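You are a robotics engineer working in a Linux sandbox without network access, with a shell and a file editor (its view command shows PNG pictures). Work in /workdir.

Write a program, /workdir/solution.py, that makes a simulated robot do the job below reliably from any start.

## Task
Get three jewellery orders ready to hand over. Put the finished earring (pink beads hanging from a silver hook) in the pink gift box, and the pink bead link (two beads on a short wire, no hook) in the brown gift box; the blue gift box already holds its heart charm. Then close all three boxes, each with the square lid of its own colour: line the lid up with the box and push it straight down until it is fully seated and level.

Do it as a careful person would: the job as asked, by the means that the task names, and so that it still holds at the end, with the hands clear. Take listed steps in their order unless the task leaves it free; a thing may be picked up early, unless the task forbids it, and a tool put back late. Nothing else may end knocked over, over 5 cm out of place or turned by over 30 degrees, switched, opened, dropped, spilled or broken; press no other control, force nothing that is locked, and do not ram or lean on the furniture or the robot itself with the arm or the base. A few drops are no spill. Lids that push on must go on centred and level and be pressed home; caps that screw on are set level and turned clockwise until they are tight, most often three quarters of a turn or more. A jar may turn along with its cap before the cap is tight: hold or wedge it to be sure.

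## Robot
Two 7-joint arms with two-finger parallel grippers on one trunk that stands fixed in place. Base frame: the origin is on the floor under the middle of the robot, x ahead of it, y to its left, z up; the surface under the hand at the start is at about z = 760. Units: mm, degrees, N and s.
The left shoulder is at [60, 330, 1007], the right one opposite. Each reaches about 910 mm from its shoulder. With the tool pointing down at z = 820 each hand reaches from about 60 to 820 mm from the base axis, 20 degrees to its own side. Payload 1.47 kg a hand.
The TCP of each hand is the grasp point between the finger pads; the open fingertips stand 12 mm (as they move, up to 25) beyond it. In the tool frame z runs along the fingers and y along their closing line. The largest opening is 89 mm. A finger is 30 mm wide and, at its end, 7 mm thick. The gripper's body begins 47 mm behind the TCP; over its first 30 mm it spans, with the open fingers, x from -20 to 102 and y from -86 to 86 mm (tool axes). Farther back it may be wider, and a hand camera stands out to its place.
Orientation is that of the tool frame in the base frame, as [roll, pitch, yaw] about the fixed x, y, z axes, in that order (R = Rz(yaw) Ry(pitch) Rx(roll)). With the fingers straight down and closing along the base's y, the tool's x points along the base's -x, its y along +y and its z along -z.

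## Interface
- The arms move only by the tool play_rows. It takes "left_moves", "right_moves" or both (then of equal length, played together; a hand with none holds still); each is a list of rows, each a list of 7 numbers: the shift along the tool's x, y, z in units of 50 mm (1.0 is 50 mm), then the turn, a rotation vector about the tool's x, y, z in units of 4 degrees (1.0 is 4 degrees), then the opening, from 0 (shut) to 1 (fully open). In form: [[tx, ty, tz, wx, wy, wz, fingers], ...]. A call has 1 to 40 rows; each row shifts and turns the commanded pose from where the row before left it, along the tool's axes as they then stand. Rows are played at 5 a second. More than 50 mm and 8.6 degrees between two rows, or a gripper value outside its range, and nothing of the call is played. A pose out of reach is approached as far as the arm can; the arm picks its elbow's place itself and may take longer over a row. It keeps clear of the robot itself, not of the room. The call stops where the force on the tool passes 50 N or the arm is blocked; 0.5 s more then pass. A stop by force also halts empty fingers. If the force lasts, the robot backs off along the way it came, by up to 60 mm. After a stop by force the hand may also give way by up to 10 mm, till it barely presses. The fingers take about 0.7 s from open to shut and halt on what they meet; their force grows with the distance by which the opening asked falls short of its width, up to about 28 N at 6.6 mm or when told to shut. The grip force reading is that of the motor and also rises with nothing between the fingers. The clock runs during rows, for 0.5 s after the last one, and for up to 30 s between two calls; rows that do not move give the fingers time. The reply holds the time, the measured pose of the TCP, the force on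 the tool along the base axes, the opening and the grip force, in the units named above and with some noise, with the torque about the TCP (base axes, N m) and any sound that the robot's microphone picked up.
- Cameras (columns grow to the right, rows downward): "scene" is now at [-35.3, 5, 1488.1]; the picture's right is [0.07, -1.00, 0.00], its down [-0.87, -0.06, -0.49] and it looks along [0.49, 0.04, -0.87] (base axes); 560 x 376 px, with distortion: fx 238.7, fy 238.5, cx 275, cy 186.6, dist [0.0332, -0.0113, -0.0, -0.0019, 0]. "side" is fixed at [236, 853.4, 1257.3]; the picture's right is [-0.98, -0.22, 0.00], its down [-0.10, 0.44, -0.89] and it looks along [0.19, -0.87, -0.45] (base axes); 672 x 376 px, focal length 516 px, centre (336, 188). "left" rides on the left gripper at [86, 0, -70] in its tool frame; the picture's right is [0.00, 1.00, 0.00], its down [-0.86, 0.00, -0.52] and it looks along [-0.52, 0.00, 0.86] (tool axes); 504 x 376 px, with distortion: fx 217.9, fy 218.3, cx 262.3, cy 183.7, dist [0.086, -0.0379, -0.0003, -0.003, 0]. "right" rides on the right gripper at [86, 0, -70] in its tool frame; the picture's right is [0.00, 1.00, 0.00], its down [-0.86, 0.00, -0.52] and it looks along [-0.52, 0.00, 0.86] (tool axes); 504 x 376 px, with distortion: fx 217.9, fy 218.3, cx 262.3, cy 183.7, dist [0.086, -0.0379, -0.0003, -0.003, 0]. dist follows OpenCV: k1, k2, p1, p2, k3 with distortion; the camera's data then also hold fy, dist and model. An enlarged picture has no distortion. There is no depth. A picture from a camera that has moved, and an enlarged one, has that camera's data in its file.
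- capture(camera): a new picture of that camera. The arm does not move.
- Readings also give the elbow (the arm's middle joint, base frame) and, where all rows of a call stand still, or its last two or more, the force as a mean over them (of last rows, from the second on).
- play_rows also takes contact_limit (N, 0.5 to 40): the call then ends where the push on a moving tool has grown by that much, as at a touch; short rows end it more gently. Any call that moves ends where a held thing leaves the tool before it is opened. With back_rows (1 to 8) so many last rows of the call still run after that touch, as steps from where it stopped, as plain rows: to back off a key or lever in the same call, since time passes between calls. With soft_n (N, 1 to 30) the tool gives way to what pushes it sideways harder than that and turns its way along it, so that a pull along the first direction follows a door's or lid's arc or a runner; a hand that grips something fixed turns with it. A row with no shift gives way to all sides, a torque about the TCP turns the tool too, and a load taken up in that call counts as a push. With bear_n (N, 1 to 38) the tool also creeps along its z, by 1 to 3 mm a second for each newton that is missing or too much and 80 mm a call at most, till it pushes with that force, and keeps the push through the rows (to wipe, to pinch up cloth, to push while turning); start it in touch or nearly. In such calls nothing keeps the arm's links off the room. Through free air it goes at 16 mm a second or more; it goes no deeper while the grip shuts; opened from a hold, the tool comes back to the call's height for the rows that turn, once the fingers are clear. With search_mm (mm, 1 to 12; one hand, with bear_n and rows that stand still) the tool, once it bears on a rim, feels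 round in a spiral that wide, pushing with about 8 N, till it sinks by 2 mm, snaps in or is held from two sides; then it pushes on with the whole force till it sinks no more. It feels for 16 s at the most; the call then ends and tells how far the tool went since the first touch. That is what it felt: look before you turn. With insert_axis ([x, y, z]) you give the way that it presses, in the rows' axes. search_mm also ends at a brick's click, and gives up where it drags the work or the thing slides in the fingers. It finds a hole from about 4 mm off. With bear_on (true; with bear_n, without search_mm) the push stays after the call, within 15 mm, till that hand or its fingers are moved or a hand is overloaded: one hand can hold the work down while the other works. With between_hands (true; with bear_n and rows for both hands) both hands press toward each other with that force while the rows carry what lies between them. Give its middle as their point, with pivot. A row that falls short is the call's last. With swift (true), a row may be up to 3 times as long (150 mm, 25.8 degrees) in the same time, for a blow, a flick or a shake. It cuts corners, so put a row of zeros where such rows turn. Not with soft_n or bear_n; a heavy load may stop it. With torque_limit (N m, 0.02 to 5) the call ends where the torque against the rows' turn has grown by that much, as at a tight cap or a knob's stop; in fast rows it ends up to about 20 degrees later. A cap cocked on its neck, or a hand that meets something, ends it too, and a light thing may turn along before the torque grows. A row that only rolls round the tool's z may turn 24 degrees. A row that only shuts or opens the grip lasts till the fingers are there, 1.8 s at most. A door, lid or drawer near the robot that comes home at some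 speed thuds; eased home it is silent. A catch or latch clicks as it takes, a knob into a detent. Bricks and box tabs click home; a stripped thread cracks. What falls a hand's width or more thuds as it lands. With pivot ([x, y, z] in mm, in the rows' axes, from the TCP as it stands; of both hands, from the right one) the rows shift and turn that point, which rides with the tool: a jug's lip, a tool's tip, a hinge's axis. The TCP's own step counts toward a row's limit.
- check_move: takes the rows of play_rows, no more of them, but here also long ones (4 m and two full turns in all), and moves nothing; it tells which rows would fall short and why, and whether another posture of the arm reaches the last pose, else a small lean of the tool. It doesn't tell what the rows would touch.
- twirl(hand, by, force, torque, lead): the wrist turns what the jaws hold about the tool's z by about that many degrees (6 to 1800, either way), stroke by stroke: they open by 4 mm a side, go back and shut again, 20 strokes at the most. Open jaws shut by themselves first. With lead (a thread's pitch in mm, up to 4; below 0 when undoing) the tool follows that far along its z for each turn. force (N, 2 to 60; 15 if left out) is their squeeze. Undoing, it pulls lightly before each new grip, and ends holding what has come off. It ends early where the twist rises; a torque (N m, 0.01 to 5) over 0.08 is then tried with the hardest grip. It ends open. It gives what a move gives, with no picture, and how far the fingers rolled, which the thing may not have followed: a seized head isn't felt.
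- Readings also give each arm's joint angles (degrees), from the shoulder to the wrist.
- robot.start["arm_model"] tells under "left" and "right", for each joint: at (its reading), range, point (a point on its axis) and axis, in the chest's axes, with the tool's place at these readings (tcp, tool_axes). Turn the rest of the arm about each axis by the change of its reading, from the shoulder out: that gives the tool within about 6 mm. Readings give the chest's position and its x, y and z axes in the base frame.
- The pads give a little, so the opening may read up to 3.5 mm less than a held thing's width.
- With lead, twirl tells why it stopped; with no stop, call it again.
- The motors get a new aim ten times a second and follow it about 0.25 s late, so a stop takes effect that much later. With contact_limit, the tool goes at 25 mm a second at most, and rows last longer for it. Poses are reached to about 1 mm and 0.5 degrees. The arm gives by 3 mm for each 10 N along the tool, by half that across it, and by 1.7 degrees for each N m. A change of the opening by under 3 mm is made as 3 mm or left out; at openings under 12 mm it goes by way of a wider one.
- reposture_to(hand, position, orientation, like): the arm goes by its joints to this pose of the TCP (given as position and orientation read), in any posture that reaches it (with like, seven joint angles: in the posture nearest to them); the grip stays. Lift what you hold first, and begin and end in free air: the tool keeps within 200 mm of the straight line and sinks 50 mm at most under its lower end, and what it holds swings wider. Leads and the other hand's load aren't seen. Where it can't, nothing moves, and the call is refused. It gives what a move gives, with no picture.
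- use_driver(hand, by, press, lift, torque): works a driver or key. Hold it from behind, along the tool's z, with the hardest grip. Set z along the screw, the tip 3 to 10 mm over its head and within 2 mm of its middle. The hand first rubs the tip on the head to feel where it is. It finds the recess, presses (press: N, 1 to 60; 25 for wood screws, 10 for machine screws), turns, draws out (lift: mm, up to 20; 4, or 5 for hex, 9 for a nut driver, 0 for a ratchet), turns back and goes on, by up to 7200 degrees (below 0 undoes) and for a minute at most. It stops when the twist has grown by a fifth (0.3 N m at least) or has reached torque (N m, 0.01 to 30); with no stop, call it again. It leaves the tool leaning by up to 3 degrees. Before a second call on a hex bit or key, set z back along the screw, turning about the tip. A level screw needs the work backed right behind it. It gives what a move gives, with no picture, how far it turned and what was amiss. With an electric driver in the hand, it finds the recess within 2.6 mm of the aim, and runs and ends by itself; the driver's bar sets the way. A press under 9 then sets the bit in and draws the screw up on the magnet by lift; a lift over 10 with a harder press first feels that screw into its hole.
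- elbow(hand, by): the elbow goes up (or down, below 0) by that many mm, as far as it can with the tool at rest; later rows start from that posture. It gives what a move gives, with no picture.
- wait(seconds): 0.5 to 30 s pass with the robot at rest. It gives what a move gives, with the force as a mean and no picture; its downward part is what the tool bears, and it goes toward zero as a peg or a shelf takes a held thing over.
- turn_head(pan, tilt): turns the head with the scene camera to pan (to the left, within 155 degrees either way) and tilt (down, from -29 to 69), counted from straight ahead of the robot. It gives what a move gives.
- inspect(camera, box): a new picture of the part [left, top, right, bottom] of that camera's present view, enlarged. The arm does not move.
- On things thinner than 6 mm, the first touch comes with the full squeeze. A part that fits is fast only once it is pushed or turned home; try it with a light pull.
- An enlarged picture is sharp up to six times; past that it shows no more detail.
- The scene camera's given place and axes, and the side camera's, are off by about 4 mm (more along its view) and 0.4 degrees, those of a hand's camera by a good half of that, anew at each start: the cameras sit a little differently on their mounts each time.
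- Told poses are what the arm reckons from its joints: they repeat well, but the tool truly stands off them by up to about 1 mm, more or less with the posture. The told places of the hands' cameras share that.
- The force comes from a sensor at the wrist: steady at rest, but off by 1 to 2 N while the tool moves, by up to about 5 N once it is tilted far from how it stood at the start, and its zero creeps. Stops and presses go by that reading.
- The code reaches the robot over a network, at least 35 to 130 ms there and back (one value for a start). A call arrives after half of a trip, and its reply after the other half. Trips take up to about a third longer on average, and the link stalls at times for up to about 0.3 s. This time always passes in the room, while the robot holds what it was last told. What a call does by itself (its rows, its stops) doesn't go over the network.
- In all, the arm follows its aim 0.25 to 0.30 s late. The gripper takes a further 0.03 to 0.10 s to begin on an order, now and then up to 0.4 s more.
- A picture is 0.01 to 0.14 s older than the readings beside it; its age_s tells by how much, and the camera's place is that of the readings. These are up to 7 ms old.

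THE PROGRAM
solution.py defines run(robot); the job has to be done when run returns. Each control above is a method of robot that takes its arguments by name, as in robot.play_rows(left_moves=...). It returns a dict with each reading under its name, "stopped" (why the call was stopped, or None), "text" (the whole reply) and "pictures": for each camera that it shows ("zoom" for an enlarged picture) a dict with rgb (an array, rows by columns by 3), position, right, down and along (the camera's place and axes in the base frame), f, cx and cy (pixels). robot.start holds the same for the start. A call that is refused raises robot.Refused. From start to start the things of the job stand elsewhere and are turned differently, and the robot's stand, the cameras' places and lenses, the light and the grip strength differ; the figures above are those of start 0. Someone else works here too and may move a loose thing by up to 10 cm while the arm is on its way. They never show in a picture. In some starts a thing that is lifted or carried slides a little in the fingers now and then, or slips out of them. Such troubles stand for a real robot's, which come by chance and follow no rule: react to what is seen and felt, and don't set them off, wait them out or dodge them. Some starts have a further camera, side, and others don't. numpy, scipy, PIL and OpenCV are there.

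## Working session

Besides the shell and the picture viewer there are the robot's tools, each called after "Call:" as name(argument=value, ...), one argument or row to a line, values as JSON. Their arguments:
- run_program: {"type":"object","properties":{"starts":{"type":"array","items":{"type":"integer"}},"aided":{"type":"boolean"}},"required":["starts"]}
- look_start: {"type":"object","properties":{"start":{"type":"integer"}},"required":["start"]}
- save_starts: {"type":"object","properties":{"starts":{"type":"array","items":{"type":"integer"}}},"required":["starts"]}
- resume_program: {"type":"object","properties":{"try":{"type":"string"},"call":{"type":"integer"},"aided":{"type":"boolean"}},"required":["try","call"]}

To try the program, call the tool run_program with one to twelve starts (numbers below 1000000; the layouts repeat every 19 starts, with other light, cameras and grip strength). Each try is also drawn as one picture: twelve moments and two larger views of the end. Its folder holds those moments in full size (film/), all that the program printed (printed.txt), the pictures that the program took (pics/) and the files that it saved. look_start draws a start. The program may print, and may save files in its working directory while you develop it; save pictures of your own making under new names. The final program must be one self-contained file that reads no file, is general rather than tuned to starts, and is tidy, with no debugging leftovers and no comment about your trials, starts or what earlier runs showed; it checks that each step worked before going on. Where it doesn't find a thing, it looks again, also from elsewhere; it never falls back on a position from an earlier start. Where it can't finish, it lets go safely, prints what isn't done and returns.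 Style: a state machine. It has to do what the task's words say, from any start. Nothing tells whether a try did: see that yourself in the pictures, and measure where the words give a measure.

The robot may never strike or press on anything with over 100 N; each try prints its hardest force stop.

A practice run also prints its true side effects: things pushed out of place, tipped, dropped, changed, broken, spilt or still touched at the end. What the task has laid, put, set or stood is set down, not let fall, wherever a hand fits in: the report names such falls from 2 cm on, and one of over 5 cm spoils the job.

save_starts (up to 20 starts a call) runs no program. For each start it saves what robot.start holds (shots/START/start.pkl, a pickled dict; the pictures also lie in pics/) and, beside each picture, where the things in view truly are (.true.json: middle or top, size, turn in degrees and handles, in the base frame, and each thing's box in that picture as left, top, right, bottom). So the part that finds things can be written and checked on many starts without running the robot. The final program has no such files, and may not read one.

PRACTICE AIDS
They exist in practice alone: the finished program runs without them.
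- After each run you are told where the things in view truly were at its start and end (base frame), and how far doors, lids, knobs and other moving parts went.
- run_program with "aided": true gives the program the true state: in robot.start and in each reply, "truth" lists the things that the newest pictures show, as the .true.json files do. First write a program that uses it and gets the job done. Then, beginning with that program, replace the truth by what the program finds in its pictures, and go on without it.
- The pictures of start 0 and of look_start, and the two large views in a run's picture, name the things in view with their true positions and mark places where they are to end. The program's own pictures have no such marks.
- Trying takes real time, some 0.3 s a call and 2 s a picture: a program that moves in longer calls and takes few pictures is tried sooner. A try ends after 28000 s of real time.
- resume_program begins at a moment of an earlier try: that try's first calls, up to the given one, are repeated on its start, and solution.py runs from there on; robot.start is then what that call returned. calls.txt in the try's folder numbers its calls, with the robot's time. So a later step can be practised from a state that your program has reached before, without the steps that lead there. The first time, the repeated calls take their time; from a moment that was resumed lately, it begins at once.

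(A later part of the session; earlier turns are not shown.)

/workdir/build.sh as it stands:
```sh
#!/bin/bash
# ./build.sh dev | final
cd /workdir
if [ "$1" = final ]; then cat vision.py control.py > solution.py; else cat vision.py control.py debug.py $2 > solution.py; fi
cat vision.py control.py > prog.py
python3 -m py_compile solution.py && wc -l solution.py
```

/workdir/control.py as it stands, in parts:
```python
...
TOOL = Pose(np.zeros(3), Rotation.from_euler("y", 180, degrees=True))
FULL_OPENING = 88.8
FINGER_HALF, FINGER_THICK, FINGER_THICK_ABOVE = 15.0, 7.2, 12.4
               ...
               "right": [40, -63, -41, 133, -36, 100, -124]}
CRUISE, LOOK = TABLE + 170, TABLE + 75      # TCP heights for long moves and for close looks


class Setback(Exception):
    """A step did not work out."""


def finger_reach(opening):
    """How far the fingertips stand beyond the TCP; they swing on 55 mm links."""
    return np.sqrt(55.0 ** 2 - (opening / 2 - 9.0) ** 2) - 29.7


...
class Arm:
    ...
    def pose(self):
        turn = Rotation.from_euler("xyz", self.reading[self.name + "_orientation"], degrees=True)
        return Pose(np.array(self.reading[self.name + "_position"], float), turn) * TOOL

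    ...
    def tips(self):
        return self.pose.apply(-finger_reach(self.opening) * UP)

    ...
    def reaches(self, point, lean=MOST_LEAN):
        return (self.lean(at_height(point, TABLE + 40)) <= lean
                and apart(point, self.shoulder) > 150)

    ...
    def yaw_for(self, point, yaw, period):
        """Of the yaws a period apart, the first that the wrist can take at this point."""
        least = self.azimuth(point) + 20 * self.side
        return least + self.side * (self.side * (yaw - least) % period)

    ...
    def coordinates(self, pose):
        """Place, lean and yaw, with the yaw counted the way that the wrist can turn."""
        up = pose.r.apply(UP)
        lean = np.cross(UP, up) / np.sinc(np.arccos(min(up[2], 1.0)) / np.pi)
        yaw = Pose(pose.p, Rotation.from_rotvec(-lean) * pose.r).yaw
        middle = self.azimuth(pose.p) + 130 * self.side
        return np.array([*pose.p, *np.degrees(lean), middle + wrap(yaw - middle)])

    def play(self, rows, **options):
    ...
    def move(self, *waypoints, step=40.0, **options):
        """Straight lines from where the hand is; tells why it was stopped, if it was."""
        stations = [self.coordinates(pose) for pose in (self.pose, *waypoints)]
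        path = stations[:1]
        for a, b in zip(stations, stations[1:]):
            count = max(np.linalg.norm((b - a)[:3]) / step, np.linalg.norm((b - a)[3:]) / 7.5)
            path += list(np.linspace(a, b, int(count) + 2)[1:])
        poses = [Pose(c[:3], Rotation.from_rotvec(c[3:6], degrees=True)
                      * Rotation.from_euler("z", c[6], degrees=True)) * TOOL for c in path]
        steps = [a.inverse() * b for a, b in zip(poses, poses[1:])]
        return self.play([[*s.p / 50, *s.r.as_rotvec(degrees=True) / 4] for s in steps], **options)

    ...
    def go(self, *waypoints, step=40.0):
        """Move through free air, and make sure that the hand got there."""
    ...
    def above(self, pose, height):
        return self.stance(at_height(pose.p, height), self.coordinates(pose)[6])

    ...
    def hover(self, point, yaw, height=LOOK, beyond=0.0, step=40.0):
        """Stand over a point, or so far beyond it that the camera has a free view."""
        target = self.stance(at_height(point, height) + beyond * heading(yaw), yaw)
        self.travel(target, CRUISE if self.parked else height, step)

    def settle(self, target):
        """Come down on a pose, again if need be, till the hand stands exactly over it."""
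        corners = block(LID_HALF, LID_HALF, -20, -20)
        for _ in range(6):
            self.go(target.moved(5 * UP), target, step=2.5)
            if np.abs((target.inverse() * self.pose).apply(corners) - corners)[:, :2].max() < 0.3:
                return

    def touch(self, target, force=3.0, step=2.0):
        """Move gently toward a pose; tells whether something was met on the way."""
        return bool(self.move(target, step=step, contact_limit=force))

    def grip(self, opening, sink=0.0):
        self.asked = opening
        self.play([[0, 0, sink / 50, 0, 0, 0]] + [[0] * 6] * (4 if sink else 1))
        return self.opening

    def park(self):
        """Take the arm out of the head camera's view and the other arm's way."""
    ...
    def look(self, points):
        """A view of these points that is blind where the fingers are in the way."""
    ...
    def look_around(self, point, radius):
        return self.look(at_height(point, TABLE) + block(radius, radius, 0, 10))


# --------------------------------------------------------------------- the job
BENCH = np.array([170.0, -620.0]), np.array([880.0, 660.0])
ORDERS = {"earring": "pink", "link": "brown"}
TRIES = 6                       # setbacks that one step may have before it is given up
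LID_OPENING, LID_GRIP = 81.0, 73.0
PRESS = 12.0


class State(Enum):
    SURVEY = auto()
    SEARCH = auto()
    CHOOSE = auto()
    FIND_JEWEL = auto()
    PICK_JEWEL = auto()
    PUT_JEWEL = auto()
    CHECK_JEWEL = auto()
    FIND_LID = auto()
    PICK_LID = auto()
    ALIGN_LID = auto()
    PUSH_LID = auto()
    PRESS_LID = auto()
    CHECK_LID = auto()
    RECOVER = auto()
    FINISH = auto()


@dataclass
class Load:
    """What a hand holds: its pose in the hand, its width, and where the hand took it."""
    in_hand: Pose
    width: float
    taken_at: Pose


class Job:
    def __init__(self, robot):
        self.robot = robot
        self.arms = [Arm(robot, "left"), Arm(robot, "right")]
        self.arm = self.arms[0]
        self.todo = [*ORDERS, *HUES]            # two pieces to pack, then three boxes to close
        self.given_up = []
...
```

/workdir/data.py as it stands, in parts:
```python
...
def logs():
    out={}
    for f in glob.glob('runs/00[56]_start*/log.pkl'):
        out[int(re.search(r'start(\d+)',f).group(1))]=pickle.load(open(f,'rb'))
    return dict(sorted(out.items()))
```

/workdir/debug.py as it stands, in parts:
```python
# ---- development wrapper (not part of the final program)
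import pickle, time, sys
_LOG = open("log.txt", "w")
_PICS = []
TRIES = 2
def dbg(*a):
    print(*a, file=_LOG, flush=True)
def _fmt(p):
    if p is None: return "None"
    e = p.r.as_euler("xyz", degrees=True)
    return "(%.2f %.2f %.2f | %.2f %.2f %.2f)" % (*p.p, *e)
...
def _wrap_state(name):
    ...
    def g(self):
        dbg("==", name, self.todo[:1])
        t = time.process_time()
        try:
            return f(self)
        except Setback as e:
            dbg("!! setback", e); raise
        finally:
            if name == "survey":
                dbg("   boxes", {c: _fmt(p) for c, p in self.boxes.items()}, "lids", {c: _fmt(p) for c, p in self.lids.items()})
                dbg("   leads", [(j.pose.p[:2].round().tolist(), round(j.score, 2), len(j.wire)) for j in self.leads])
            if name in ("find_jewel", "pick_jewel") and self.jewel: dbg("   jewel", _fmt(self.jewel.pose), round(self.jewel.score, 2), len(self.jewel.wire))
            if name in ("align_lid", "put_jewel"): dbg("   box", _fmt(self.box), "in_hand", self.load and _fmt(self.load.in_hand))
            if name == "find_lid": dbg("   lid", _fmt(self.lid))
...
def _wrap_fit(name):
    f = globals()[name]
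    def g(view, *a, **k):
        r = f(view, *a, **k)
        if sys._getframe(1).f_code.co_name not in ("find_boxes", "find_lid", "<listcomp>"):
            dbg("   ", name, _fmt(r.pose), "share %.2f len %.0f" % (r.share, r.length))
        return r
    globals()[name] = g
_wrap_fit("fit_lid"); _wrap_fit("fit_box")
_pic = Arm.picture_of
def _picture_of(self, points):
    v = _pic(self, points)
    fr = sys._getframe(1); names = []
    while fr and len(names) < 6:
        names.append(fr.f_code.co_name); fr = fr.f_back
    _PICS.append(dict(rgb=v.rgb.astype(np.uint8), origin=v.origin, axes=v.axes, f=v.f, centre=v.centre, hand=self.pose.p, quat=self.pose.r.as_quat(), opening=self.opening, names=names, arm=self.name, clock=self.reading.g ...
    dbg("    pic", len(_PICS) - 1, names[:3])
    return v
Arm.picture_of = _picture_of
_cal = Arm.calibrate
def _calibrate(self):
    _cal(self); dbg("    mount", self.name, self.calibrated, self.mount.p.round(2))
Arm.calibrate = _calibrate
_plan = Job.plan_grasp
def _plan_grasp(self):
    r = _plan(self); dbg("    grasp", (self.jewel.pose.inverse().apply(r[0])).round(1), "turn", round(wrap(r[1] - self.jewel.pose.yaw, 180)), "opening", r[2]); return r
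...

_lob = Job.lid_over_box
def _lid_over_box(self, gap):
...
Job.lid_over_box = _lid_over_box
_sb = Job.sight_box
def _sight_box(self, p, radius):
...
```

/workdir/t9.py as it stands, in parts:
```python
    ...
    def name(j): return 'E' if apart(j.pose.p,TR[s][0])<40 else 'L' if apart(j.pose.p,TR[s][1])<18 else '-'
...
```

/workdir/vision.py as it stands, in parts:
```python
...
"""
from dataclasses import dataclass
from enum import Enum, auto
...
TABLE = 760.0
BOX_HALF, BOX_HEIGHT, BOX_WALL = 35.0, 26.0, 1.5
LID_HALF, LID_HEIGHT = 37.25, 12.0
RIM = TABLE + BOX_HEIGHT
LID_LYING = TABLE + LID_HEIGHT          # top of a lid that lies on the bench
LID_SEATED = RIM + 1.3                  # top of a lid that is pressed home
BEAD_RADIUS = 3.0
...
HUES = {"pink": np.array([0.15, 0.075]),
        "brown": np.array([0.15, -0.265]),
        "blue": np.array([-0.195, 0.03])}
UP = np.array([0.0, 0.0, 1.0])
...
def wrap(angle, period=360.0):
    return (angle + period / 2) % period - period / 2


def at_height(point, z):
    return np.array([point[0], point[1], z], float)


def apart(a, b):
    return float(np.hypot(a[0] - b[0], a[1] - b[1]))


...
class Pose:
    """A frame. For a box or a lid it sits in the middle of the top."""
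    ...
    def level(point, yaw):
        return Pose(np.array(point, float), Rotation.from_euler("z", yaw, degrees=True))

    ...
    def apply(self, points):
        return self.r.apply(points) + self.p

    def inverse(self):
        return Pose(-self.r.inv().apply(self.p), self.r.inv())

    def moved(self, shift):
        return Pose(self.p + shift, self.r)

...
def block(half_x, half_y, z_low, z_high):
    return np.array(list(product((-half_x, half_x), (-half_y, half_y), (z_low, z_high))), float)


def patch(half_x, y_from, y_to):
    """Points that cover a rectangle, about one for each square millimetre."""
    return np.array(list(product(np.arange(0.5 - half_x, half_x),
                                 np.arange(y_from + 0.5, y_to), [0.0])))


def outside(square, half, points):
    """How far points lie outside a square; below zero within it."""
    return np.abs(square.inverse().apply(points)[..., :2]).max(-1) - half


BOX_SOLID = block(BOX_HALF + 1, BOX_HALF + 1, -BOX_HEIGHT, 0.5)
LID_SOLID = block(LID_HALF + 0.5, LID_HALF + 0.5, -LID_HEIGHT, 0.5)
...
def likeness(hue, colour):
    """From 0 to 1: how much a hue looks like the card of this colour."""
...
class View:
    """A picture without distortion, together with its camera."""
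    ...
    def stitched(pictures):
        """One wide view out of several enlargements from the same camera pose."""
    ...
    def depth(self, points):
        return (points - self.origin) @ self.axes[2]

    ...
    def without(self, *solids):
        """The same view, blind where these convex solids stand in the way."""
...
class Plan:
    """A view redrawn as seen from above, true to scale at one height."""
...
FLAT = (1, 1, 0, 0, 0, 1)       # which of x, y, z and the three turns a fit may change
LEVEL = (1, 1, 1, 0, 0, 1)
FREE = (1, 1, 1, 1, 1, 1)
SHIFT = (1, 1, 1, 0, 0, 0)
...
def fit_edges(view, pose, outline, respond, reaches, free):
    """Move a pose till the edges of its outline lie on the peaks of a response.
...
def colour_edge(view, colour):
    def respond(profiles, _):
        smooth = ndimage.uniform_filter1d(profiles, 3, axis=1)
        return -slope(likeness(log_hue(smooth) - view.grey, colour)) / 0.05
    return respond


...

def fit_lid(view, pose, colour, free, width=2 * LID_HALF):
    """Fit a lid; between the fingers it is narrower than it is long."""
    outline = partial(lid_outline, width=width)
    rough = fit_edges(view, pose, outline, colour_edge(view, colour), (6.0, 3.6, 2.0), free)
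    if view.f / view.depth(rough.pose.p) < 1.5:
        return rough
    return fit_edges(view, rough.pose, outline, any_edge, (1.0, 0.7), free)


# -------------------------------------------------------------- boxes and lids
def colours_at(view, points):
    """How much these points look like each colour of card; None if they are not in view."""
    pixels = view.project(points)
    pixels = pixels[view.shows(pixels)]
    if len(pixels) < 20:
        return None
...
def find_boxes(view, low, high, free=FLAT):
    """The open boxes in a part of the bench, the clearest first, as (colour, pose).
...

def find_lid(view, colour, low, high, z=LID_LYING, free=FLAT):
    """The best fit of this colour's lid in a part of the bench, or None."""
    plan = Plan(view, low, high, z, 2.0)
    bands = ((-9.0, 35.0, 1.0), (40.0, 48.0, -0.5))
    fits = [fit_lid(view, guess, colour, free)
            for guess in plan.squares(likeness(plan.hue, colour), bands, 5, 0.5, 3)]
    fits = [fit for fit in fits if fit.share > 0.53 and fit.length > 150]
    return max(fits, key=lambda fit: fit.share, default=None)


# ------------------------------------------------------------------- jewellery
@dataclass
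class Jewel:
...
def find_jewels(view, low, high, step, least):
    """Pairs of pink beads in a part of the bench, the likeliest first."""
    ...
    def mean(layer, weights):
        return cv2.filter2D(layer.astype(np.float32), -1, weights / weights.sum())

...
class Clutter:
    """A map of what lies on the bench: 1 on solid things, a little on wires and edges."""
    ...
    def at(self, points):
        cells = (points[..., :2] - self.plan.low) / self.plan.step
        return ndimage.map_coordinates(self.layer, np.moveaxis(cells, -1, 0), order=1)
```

```bash
cd /workdir
cp control.py control_old1.py && python3 - <<'E'
c=open('control.py').read()
head,rest=c.split("# --------------------------------------------------------------------- the job\n")
head=head.replace('''class Setback(Exception):
    """A step did not work out."""
''','''class Setback(Exception):
    """A step did not work out. It may name the state from which to try again at once."""

    def __init__(self, what, resume=None):
        super().__init__(what)
        self.resume = resume
''')
head=head.replace('''CRUISE, LOOK =''','''AIM_STEPS = np.array([1, 1, 1, 0.5, 0.5, 0.5])      # the arm's resolution in place and turn
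CRUISE, LOOK =''')
head=head.replace('''        poses = [Pose(c[:3], Rotation.from_rotvec(c[3:6], degrees=True)
                      * Rotation.from_euler("z", c[6], degrees=True)) * TOOL for c in path]
''','''        poses = [self.pose_at(station) * TOOL for station in path]
''')
head=head.replace('''        return np.array([*pose.p, *np.degrees(lean), middle + wrap(yaw - middle)])
''','''        return np.array([*pose.p, *np.degrees(lean[:2]), middle + wrap(yaw - middle)])

    @staticmethod
    def pose_at(coordinates):
        lean = Rotation.from_rotvec([*coordinates[3:5], 0], degrees=True)
        return Pose(coordinates[:3], lean * Rotation.from_euler("z", coordinates[5], degrees=True))
''')
head=head.replace("self.coordinates(pose)[6]","self.coordinates(pose)[5]")
a=head.index("    def settle(self"); b=head.index("    def touch(self")
head=head[:a]+'''    def settle(self, target, points):
        """Bring points of the hand right over where the target has them.

        The arm takes its aim in coarse steps; a lean of up to a degree makes up the rest.
        """
        wanted = target.apply(points)
        trims = np.array(list(product((-1, 0, 1), (-1, 0, 1), [0], range(-2, 3), range(-2, 3), [0])))
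        for _ in range(4):
            here = self.coordinates(self.pose)
            nearest = np.round((self.coordinates(target) - here) / AIM_STEPS)
            poses = [self.pose_at(here + (nearest + trim) * AIM_STEPS) for trim in trims]
            misses = [np.abs(pose.apply(points) - wanted)[:, :2].max() for pose in poses]
            best = np.argmin(misses + 0.025 * (trims[:, 3:] ** 2).sum(1))
            if np.abs(self.pose.apply(points) - wanted)[:, :2].max() < misses[best] + 0.12 and (
                    abs(nearest[2]) < 2):
                return
            self.go(poses[best])

'''+head[b:]
job='''# --------------------------------------------------------------------- the job
BENCH = np.array([170.0, -620.0]), np.array([880.0, 660.0])
ORDERS = {"earring": "pink", "link": "brown"}
TRIES = 8                       # setbacks that one step may have before it is given up
LID_OPENING = 81.0
LID_GRIP = 72.6                 # a light grip: a squeezed lid is too narrow for its box
PRESS = 12.0


class State(Enum):
    SURVEY = auto()
    SEARCH = auto()
    CHOOSE = auto()
    FIND_JEWEL = auto()
    PICK_JEWEL = auto()
    PUT_JEWEL = auto()
    CHECK_JEWEL = auto()
    FIND_LID = auto()
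    PICK_LID = auto()
    ALIGN_LID = auto()
    PUSH_LID = auto()
    PRESS_LID = auto()
    CHECK_LID = auto()
    RECOVER = auto()
    FINISH = auto()


@dataclass
class Load:
    """What a hand holds: its pose in the hand, and where it lay."""
    in_hand: Pose
    lay_at: Pose


class Job:
    def __init__(self, robot):
        self.robot = robot
        self.arms = [Arm(robot, "left"), Arm(robot, "right")]
        self.arm = self.arms[0]
        self.todo = [*ORDERS, *HUES]            # two pieces to pack, then three boxes to close
        self.given_up = []
        self.setbacks = 0                       # of the present step, as are the next two
        self.false_leads, self.failed_grasps = [], []
        self.boxes, self.lids, self.leads = {}, {}, []      # the overview of the bench
        self.clutter = None
        self.box = self.lid = self.jewel = self.view = self.load = None     # seen from close by

    def run(self):
        state = State.SURVEY
        while state is not State.FINISH:
            try:
                state = getattr(self, state.name.lower())()
            except Exception as trouble:
                state = self.after_setback(trouble)
        self.finish()

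    def after_setback(self, trouble):
        print(f"{self.step}: {trouble}")
        self.setbacks += 1
        if self.setbacks > TRIES + 1:
            return State.FINISH
        if isinstance(trouble, Setback) and trouble.resume and self.setbacks % 4:
            return trouble.resume
        return State.RECOVER

    @property
    def step(self):
        return self.todo[0]

    @property
    def colour(self):
        return ORDERS.get(self.step, self.step)

    def next_step(self):
        self.todo.pop(0)
        self.setbacks, self.false_leads, self.failed_grasps = 0, [], []
        return State.CHOOSE

    def take_arm(self, source, goal):
        """Work with the arm that best reaches both places, or at least the first."""
        self.arm = min(self.arms, key=lambda arm: (
            not arm.reaches(source), max(apart(arm.shoulder, p) for p in (source, goal))))
        for arm in self.arms:
            if arm is not self.arm:
                arm.park()

    # The overview
    def note(self, view, low, high, free):
        """Add what a view shows of the things that are still needed."""
        for colour, box in find_boxes(view, low, high)[::-1]:
            if colour:
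                self.boxes[colour] = box
        for colour in set(HUES) & set(self.todo):
            lid = find_lid(view, colour, low, high, free)
            if lid:
                self.lids[colour] = lid
        if self.step in ORDERS:
            self.leads += [jewel for jewel in find_jewels(view, low, high, 1.0, 0.25)
                           if any(arm.reaches(jewel.pose.p) for arm in self.arms)]

    def open_leads(self):
        return [lead for lead in self.leads
                if all(apart(lead.pose.p, spot) > 25 for spot in self.false_leads)]

    def has_leads(self):
        return self.colour in self.boxes and (
            self.open_leads() if self.step in ORDERS else self.colour in self.lids)

    def survey(self):
        for arm in self.arms:
            arm.park()
        self.robot.turn_head(pan=0, tilt=55)
        tiles = [self.robot.inspect(camera="scene", box=[u, v, u + 140, v + 94])["pictures"]["zoom"]
                 for v in (110, 185) for u in (80, 200, 320)]
        view = View.stitched(tiles)
        self.lids, self.leads = {}, []
        self.note(view, *BENCH, FLAT)
        known = ([pose.apply(1.1 * BOX_SOLID) for pose in self.boxes.values()]
                 + [pose.apply(1.1 * LID_SOLID) for pose in self.lids.values()])
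        self.clutter = Clutter(view.without(*known), *BENCH, 1.0)
        return State.CHOOSE

    def search(self):
        """Look over the bench with the hand cameras for what the head camera missed."""
        spots = [np.array([x, y, TABLE]) for y in (-130, -400, 130, 400) for x in (400, 650)]
        if self.colour in self.boxes:
            spots.insert(0, self.boxes[self.colour].p)
        for spot in spots:
            self.take_arm(spot, spot)
            self.arm.hover(spot, self.arm.yaw_for(spot, 0, 1), CRUISE + 30, beyond=50)
            self.note(self.arm.look_around(spot, 150), spot - 190, spot + 190, FREE)
            if self.has_leads():
                return State.CHOOSE
        self.false_leads = []
        raise Setback("a thing is nowhere to be seen")

    def choose(self):
        if not self.todo:
            return State.FINISH
        if not self.has_leads():
            return State.SEARCH
        return State.FIND_JEWEL if self.step in ORDERS else State.FIND_LID

    def roomy_yaw(self, square):
        """The hand's yaw, in line with a box or lid, that leaves the fingers most room."""
        others = [pose for pose in (*self.boxes.values(), *self.lids.values())
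                  if apart(pose.p, square.p) > 30]
        finger = patch(FINGER_HALF + 2, LID_HALF + 2, LID_OPENING / 2 + FINGER_THICK_ABOVE + 2)

        def crowding(yaw):
            points = Pose.level(square.p, yaw).apply(np.vstack([finger, -finger]))
            overlap = sum(np.maximum(-outside(pose, LID_HALF, points), 0).sum() for pose in others)
            return max(0.0, overlap + self.clutter.at(points).sum() - 15)

        first = self.arm.yaw_for(square.p, square.yaw, 90)
        yaws = sorted((first, first + 90 * self.arm.side), key=crowding)
        return yaws[any(apart(failed, square.p) < 10 for failed in self.failed_grasps[-1:])
                    and len(self.failed_grasps) % 2]

    def free_spot(self):
        """A bare place on the bench that both hands reach."""
        pad = patch(60, -60, 60)[::7]
        squares = [*self.boxes.values(), *self.lids.values()]
        spots = [np.array([x, y, TABLE]) for x in range(280, 561, 20) for y in range(-160, 161, 20)]
        return min(spots, key=lambda spot: self.clutter.at(spot + pad).sum() + sum(
            np.count_nonzero(outside(square, LID_HALF + 15, spot + pad) < 0) for square in squares))

    # Carrying
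    def held(self):
        return self.arm.pose * self.load.in_hand

    def sight_box(self, point, radius):
        """The box of the present colour near a point, as the hand camera sees it now."""
        lid = [self.held().apply(LID_SOLID)] if self.step in HUES else []
        self.view = self.arm.look(np.vstack([point + block(radius, radius, 0, 0), *lid]))
        if lid:
            lid = [self.measure_held_lid().apply(LID_SOLID)]
        elif self.arm.opening < BEAD_RADIUS:
            self.load = None
            raise Setback("it slipped out of the fingers")
        others = [box for colour, box in self.boxes.items() if colour != self.colour]
        for colour, box in find_boxes(self.view.without(*lid), point - radius - 25,
                                      point + radius + 25, LEVEL):
            if colour == self.colour or not (colour or any(apart(box.p, o.p) < 40 for o in others)):
                return box
        return None

    def scan_for_box(self, point, yaw, height):
        for beyond in (40, 110, -30, 180):
            self.arm.hover(point, yaw, height, beyond, step=25)
            box = self.sight_box(point, 150)
            if box:
                return box
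        del self.boxes[self.colour]
        raise Setback(f"the {self.colour} box is not where it was")

    def approach_box(self, height):
        """Stand just beyond the box, in line with it, till two looks at it agree."""
        box, last = self.boxes[self.colour], None
        for _ in range(6):
            if not self.arm.reaches(box.p, 12):
                self.load.lay_at = Pose.level(self.free_spot(), 0)
                raise Setback(f"the {self.colour} box is out of this hand's reach")
            roomy = self.roomy_yaw(self.boxes[self.colour])
            yaw = roomy + wrap(box.yaw - roomy, 90)
            self.arm.hover(box.p, yaw, height, 40, step=25)
            box = self.sight_box(box.p, 50) or self.scan_for_box(box.p, yaw, height)
            if apart(box.p, self.boxes[self.colour].p) > 20:
                self.boxes[self.colour] = Pose.level(at_height(box.p, RIM), box.yaw)
            elif last and apart(box.p, last.p) < 0.8:
                self.box = Pose.level(box.p, yaw + wrap(box.yaw - yaw, 90))
                return
            last = box
        raise Setback(f"the {self.colour} box can't be measured")

    def let_go(self, opening):
        self.arm.grip(opening)
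        self.load = None
        self.arm.go(self.arm.pose.moved(25 * UP), self.arm.above(self.arm.pose, LOOK + 10), step=15)
        self.arm.asked = FULL_OPENING

    # Jewellery
    def nearest_jewel(self, point, radius):
        self.view = self.arm.look_around(point, radius + 15)
        jewels = find_jewels(self.view, point - radius - 25, point + radius + 25, 0.5, 0.42)
        return next((jewel for jewel in jewels if apart(jewel.pose.p, point) < radius), None)

    def find_jewel(self):
        lead = max(self.open_leads(), key=lambda lead: lead.score + 0.25 * (lead.kind == self.step))
        point = lead.pose.p
        self.take_arm(point, self.boxes[self.colour].p)
        self.arm.hover(point, self.arm.yaw_for(point, lead.pose.yaw, 180))
        self.jewel = self.nearest_jewel(point, 35)
        if self.jewel and outside(self.boxes[self.colour], BOX_HALF, self.jewel.pose.p) < 0:
            self.box = self.boxes[self.colour]
            return State.CHECK_JEWEL
        if self.jewel and (self.jewel.kind == self.step or self.step == "link" and not self.given_up):
            return State.PICK_JEWEL
        self.false_leads.append(point)
        raise Setback("it is not what the head camera saw")

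    def plan_grasp(self):
        """Where the fingertips come down round the beads, clear of all that lies near."""
        beads = self.jewel.pose
        yaw = self.arm.yaw_for(beads.p, beads.yaw, 180)
        clutter = Clutter(self.view.without(beads.apply(block(8, 4.5, -3, 3))),
                          beads.p - 45, beads.p + 45, 0.5)
        clutter.layer = cv2.GaussianBlur(clutter.layer, (0, 0), 2.0)
        options = []
        for opening, turn in product((18.0, 13.0), range(-30, 31, 10)):
            stance = self.arm.stance(beads.p, yaw + turn, finger_reach(opening))
            soles = stance.r.apply(patch(FINGER_HALF, -opening / 2 - 7, opening / 2 + 7))
            play = opening / 2 - BEAD_RADIUS - 2.0 - 6 * abs(np.sin(np.radians(turn)))
            for along, across in product(range(-14, 15, 2), (-play, 0, play)[:3 * (play > 0)]):
                shift = stance.r.apply([along, across, 0])
                centre = beads.p + shift
                lifted = -(soles + shift)[:, 2].min()
                cost = (clutter.at(centre + soles).sum() + (along / 7) ** 4 + (turn / 12) ** 2
                        + 0.4 * across ** 2 + 0.8 * (18 - opening) + 3 * lifted ** 2
                        + sum(40 for failed in self.failed_grasps if apart(failed, centre) < 4))
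                options.append((cost, centre, yaw + turn, opening))
        return min(options, key=lambda option: option[0])[1:]

    def pick_jewel(self):
        arm, point = self.arm, self.jewel.pose.p
        arm.hover(point, arm.yaw_for(point, self.jewel.pose.yaw, 180), LOOK - 10)
        self.jewel = self.nearest_jewel(point, 25)
        if self.jewel is None:
            raise Setback("the beads are gone")
        centre, yaw, opening = self.plan_grasp()
        self.failed_grasps.append(centre)
        down = arm.stance(at_height(centre, TABLE), yaw, finger_reach(opening))
        arm.grip(opening)
        arm.go(down.moved(40 * UP))
        if arm.touch(down.moved(8 * UP), step=5) or not arm.touch(down.moved(-4 * UP), 2.5, 1.0):
            raise Setback("the fingers did not get down to the beads")
        slope_across = abs(down.r.apply([0, 1.0, 0])[2])
        if not 3.5 < arm.grip(0.0, sink=(opening / 2 - BEAD_RADIUS) * slope_across) < 8.0:
            arm.grip(opening)
            raise Setback("the fingers did not close on the beads")
        self.failed_grasps.pop()
        self.load = Load(arm.pose.inverse() * self.jewel.pose, self.jewel.pose)
        self.leads = [lead for lead in self.leads if apart(lead.pose.p, point) > 30]
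        arm.go(arm.pose.moved(20 * UP), step=6)
        return State.PUT_JEWEL

    def put_jewel(self):
        """Lay the piece on the floor of its box, drawing it along so that a hook lies down."""
        arm = self.arm
        hook = 1.0 if self.step == "earring" else 0.0
        self.approach_box(RIM + 10 + 22 * hook + finger_reach(0))
        along = self.load.in_hand.r.apply([hook, 0, 0])[0]

        def over_floor(height, drawn):
            x = np.clip(-self.load.in_hand.p[0] - drawn * along, -13, 13)
            spot = at_height(self.box.apply([x, 0, 0]), TABLE + BOX_WALL + height)
            return arm.stance(spot, self.box.yaw, finger_reach(arm.opening))

        arm.go(over_floor(arm.tips[2] - TABLE, 0), step=15)
        for height, drawn, force in ((22, 0, 4), (12, 6, 4), (5, 9, 6), (-2, 10, 3)):
            arm.touch(over_floor(height, drawn), force, 1.0 + max(height, 0) / 4)
        if arm.tips[2] > TABLE + 18:
            raise Setback("the fingers did not get down into the box")
        self.let_go(15.0)
        return State.CHECK_JEWEL

    def check_jewel(self):
        for turn in (0, 90):
            self.arm.hover(self.box.p, self.arm.yaw_for(self.box.p, self.box.yaw + turn, 180),
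                           LOOK + 10, beyond=60)
            view = self.arm.look(self.box.apply(1.3 * BOX_SOLID))
            for _, box in find_boxes(view, self.box.p - 70, self.box.p + 70)[:1]:
                jewels = find_jewels(view, box.p - 50, box.p + 50, 0.5, 0.35)
                if any(outside(box, BOX_HALF - 3, jewel.pose.p) < 0 for jewel in jewels):
                    return self.next_step()
        self.false_leads.append(self.box.p)
        raise Setback("it is not to be seen in its box")

    # Lids
    def sight_lid(self, point, radius):
        view = self.arm.look_around(point, radius)
        return find_lid(view, self.colour, point - radius - 30, point + radius + 30, FREE)

    def find_lid(self):
        """Stand over the lid, in line with it, till two looks at it agree."""
        lid, last = self.lids[self.colour], None
        for _ in range(5):
            self.take_arm(lid.p, self.boxes[self.colour].p)
            roomy = self.roomy_yaw(self.lids[self.colour])
            yaw = roomy + wrap(lid.yaw - roomy, 90)
            raised = lid.p[2] > LID_LYING + 5
            self.arm.hover(lid.p, yaw, lid.p[2] + 63 - 12 * bool(last), beyond=60 * raised)
            lid = self.sight_lid(lid.p, 55) or self.sight_lid(lid.p, 150)
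            if lid is None:
                break
            if apart(lid.p, self.lids[self.colour].p) > 20:
                self.lids[self.colour] = lid
            elif last and apart(lid.p, last.p) < 1.0:
                self.lid = lid * Pose.level(np.zeros(3), 90 * round(wrap(yaw - lid.yaw) / 90))
                if is_seated(lid):
                    self.box = self.lid.moved((RIM - LID_SEATED) * UP)
                    return State.PRESS_LID
                return State.PICK_LID
            last = lid
        raise Setback("the lid is not where it was")

    def pick_lid(self):
        arm = self.arm
        grasp = self.lid if self.lid.tilt > 2 else Pose.level(self.lid.p, self.lid.yaw)
        down = grasp * Pose.level((finger_reach(2 * LID_HALF) + 2.5 - LID_HEIGHT) * UP, 0)
        lift = down.r.apply(UP)
        self.failed_grasps.append(down.p)
        arm.grip(LID_OPENING)
        arm.go(down.moved(35 * lift))
        if not arm.touch(down.moved(14 * lift), step=5):
            arm.touch(down, step=3)
        if arm.pose.p[2] > down.p[2] + 3:
            raise Setback("the fingers did not get down beside the lid")
        if arm.grip(LID_GRIP) > 2 * LID_HALF + 2:
            arm.grip(LID_OPENING)
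            raise Setback("the fingers did not close on the lid alone")
        self.failed_grasps.pop()
        lying = self.lid.p[2] < LID_LYING + 2
        self.load = Load(arm.pose.inverse() * self.lid,
                         self.lid if lying else Pose.level(self.free_spot(), 0))
        del self.lids[self.colour]
        arm.go(arm.pose.moved(15 * UP), step=6)
        return State.ALIGN_LID

    def measure_held_lid(self):
        fit = fit_lid(self.view, self.held(), self.colour, FREE, self.arm.opening)
        if fit.share < 0.7:
            raise Setback("the lid is not to be seen in the hand")
        self.load.in_hand = self.arm.pose.inverse() * fit.pose
        return fit.pose

    def lid_has_shifted(self):
        """Whether the lid has left the place in the fingers where it was last measured."""
        held = self.held()
        fit = refit_lid(self.arm.look(held.apply(1.15 * LID_SOLID)), held, FREE, self.arm.opening)
        shift = np.abs(fit.pose.apply(LID_SOLID) - held.apply(LID_SOLID)).max()
        return fit.share < 0.75 or shift > 1.5

    def lid_over_box(self, gap):
        """The hand's pose that holds the lid level and in line, its edge so far over the rim."""
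        return self.box.moved((gap + LID_HEIGHT) * UP) * self.load.in_hand.inverse()

    def align_lid(self):
        arm = self.arm
        self.approach_box(RIM + 14 + LID_HEIGHT - self.load.in_hand.p[2])
        arm.go(self.lid_over_box(12), step=15)
        arm.go(self.lid_over_box(3), step=5)
        edge = self.load.in_hand.apply(block(BOX_HALF, BOX_HALF, -LID_HEIGHT, -LID_HEIGHT))
        arm.settle(self.lid_over_box(3), edge)
        if self.lid_has_shifted():
            raise Setback("the lid slid in the fingers", State.ALIGN_LID)
        return State.PUSH_LID

    def push_lid(self):
        arm = self.arm
        if arm.touch(arm.pose.moved(-6 * UP), 4.0) or self.lid_has_shifted():
            arm.go(arm.pose.moved(12 * UP), step=4)
            raise Setback("the lid caught on the rim", State.ALIGN_LID)
        arm.touch(self.lid_over_box(LID_SEATED - RIM - LID_HEIGHT), 4.0)
        self.let_go(LID_OPENING - 2)
        return State.PRESS_LID

    def press_lid(self):
        arm = self.arm
        down = arm.stance(at_height(self.box.p, LID_SEATED), self.box.yaw, finger_reach(0))
        arm.grip(0.0)
        arm.go(down.moved(14 * UP))
        if not arm.touch(down.moved(-4 * UP), step=1.5):
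            raise Setback("no lid is to be felt on the box")
        arm.play([[0] * 6] * 8, bear_n=PRESS)
        arm.move(down.moved(15 * UP), step=8)
        arm.asked = FULL_OPENING
        return State.CHECK_LID

    def check_lid(self):
        self.arm.hover(self.box.p, self.box.yaw, LOOK + 10, beyond=60)
        lid = self.sight_lid(self.box.p, 55)
        if lid is None:
            raise Setback("the lid is not to be seen on its box")
        if is_seated(lid):
            return self.next_step()
        self.lids[self.colour] = lid
        raise Setback("the lid is not seated", State.FIND_LID)

    # Trouble
    def set_down(self):
        """Lay what the hand may still hold on the bench."""
        arm, load = self.arm, self.load
        self.load = None
        spot = load.lay_at.p
        try:
            arm.hover(spot, arm.yaw_for(spot, (load.lay_at * load.in_hand.inverse()).yaw, 180),
                      RIM + 45, step=25)
        finally:
            arm.touch(arm.pose.moved((TABLE + 12 - arm.tips[2]) * UP), step=4)
            arm.touch(arm.pose.moved((TABLE + 1 - arm.tips[2]) * UP))

    def recover(self):
        arm = self.arm
        if self.load:
            self.set_down()
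        if arm.opening < LID_OPENING - 3:
            arm.grip(arm.opening + 8)
        if self.setbacks >= TRIES:
            self.given_up += [step for step in self.todo if step in (self.step, self.colour)]
            self.todo = [self.step] + [step for step in self.todo if step not in self.given_up]
            self.next_step()
        return State.SURVEY if self.todo else State.FINISH

    def finish(self):
        for arm in self.arms:
            with suppress(self.robot.Refused):
                arm.park()
        undone = self.given_up + self.todo
        for step in undone:
            print(f"Not done: the {step} is not in its box." if step in ORDERS
                  else f"Not done: the {step} box is not closed.")
        if not undone:
            print("Both pieces are packed and all three boxes are closed.")


def run(robot):
    Job(robot).run()
'''
open('control.py','w').write(head+job)

v=open('vision.py').read()
v=v.replace("from dataclasses import","from contextlib import suppress\nfrom dataclasses import")
v=v.replace("LID_SEATED = RIM + 1.3 ","LID_SEATED = RIM + 1.5 ")
a=v.index("def fit_lid("); b=v.index("# -------------------------------------------------------------- boxes and lids")
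v=v[:a]+'''def fit_lid(view, pose, colour, free, width=2 * LID_HALF):
    """Fit a lid; between the fingers it is narrower than it is long."""
    rough = fit_edges(view, pose, partial(lid_outline, width=width), colour_edge(view, colour),
                      (6.0, 3.6, 2.0), free)
    if view.f / view.depth(rough.pose.p) < 1.5:
        return rough
    return refit_lid(view, rough.pose, free, width)


def refit_lid(view, pose, free, width):
    """The fine part of the fit, for a lid whose place is known to a millimetre."""
    return fit_edges(view, pose, partial(lid_outline, width=width), any_edge, (1.0, 0.7), free)


'''+v[b:]
a=v.index("def find_lid("); b=v.index("# ------------------------------------------------------------------- jewellery")
v=v[:a]+'''def find_lid(view, colour, low, high, free):
    """The pose of this colour's lid in a part of the bench, or None.

    A fit that may change the height also looks for it at the height of a box.
    """
    bands = ((-9.0, 35.0, 1.0), (40.0, 48.0, -0.5))
    fits = []
    for z in (LID_LYING, LID_SEATED + 3)[:1 + free[2]]:
        plan = Plan(view, low, high, z, 2.0)
        fits += [fit_lid(view, guess, colour, free)
                 for guess in plan.squares(likeness(plan.hue, colour), bands, 5, 0.5, 3)]
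    fits = [fit for fit in fits if fit.share > 0.53 and fit.length > 150]
    return max(fits, key=lambda fit: fit.share).pose if fits else None


def is_seated(lid):
    return abs(lid.p[2] - LID_SEATED) < 1.8 and lid.tilt < 1.5


'''+v[b:]
open('vision.py','w').write(v)

d=open('debug.py').read()
d=d.replace("TRIES = 2\n","TRIES = 4\n")
d=d.replace('''            return r
        return call''','''                m = re.search(r"(?i)[^\\n]*(sound|heard|click|thud)[^\\n]*", r["text"])
                if m: dbg("   SOUND", m.group(0)[:150])
            return r
        return call''')
d=d.replace("import pickle, time, sys","import pickle, time, sys, re, traceback")
d=d.replace('''        finally:
            if name == "survey"''','''        except Exception as e:
            dbg("!! CRASH", traceback.format_exc()); raise
        finally:
            if name == "survey"''')
d=d.replace('''_wrap_fit("fit_lid"); _wrap_fit("fit_box")''','''_wrap_fit("fit_lid"); _wrap_fit("fit_box")
_rf = refit_lid
def refit_lid(view, pose, *a):
    r = _rf(view, pose, *a)
    if sys._getframe(1).f_code.co_name == "lid_has_shifted":
        dbg("    SHIFT", _fmt(pose.inverse() * r.pose), "%.2f share %.2f" % (np.abs(r.pose.apply(LID_SOLID) - pose.apply(LID_SOLID)).max(), r.share))
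    return r
_sl = Job.sight_lid
def _sight_lid(self, p, radius):
    r = _sl(self, p, radius); dbg("    sight_lid", sys._getframe(1).f_code.co_name, radius, _fmt(r)); return r
Job.sight_lid = _sight_lid
_se = Arm.settle
def _settle(self, target, points):
    e0 = (self.pose.apply(points) - target.apply(points)).mean(0)
    _se(self, target, points)
    dbg("    SETTLE", e0.round(2), target.r.inv().apply((self.pose.apply(points) - target.apply(points)).mean(0)).round(2), _fmt(target.inverse() * self.pose))
Arm.settle = _settle''')
a=d.index("_lob = Job.lid_over_box"); b=d.index("_sb = Job.sight_box")
d=d[:a]+d[b:]
open('debug.py','w').write(d)
E
./build.sh dev
```

```text
1355 solution.py
```

```bash
cd /workdir && python3 - <<'E'
c=open('control.py').read()
c=c.replace('''            for _, box in find_boxes(view, self.box.p - 70, self.box.p + 70)[:1]:
                jewels = find_jewels(view, box.p - 50, box.p + 50, 0.5, 0.35)
                if any(outside(box, BOX_HALF - 3, jewel.pose.p) < 0 for jewel in jewels):
                    return self.next_step()
''','''            jewels = find_jewels(view, self.box.p - 55, self.box.p + 55, 0.5, 0.35)
            for _, box in find_boxes(view, self.box.p - 70, self.box.p + 70):
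                if apart(box.p, self.box.p) < 40 and any(
                        outside(box, BOX_HALF - 3, jewel.pose.p) < 0 for jewel in jewels):
                    return self.next_step()
''')
open('control.py','w').write(c)
E
./build.sh dev; cat > st.py <<'E'
import sys,glob,re
# st.py runprefix : compact status of a batch
for f in sorted(glob.glob(f'runs/{sys.argv[1]}_start*/log.txt'),key=lambda s:int(re.search(r'start(\d+)',s).group(1))):
    L=open(f).read().split('\n'); print('--',f.split('/')[1])
    pat=sys.argv[2] if len(sys.argv)>2 else '!!|SOUND'
    st=''
    for l in L:
        if l.startswith('=='): st=l[3:]
        if re.search(pat,l): print('  ',st if '!!' in l else '',re.sub(r'\s+',' ',l)[:170])
E
```

```text
1356 solution.py
```

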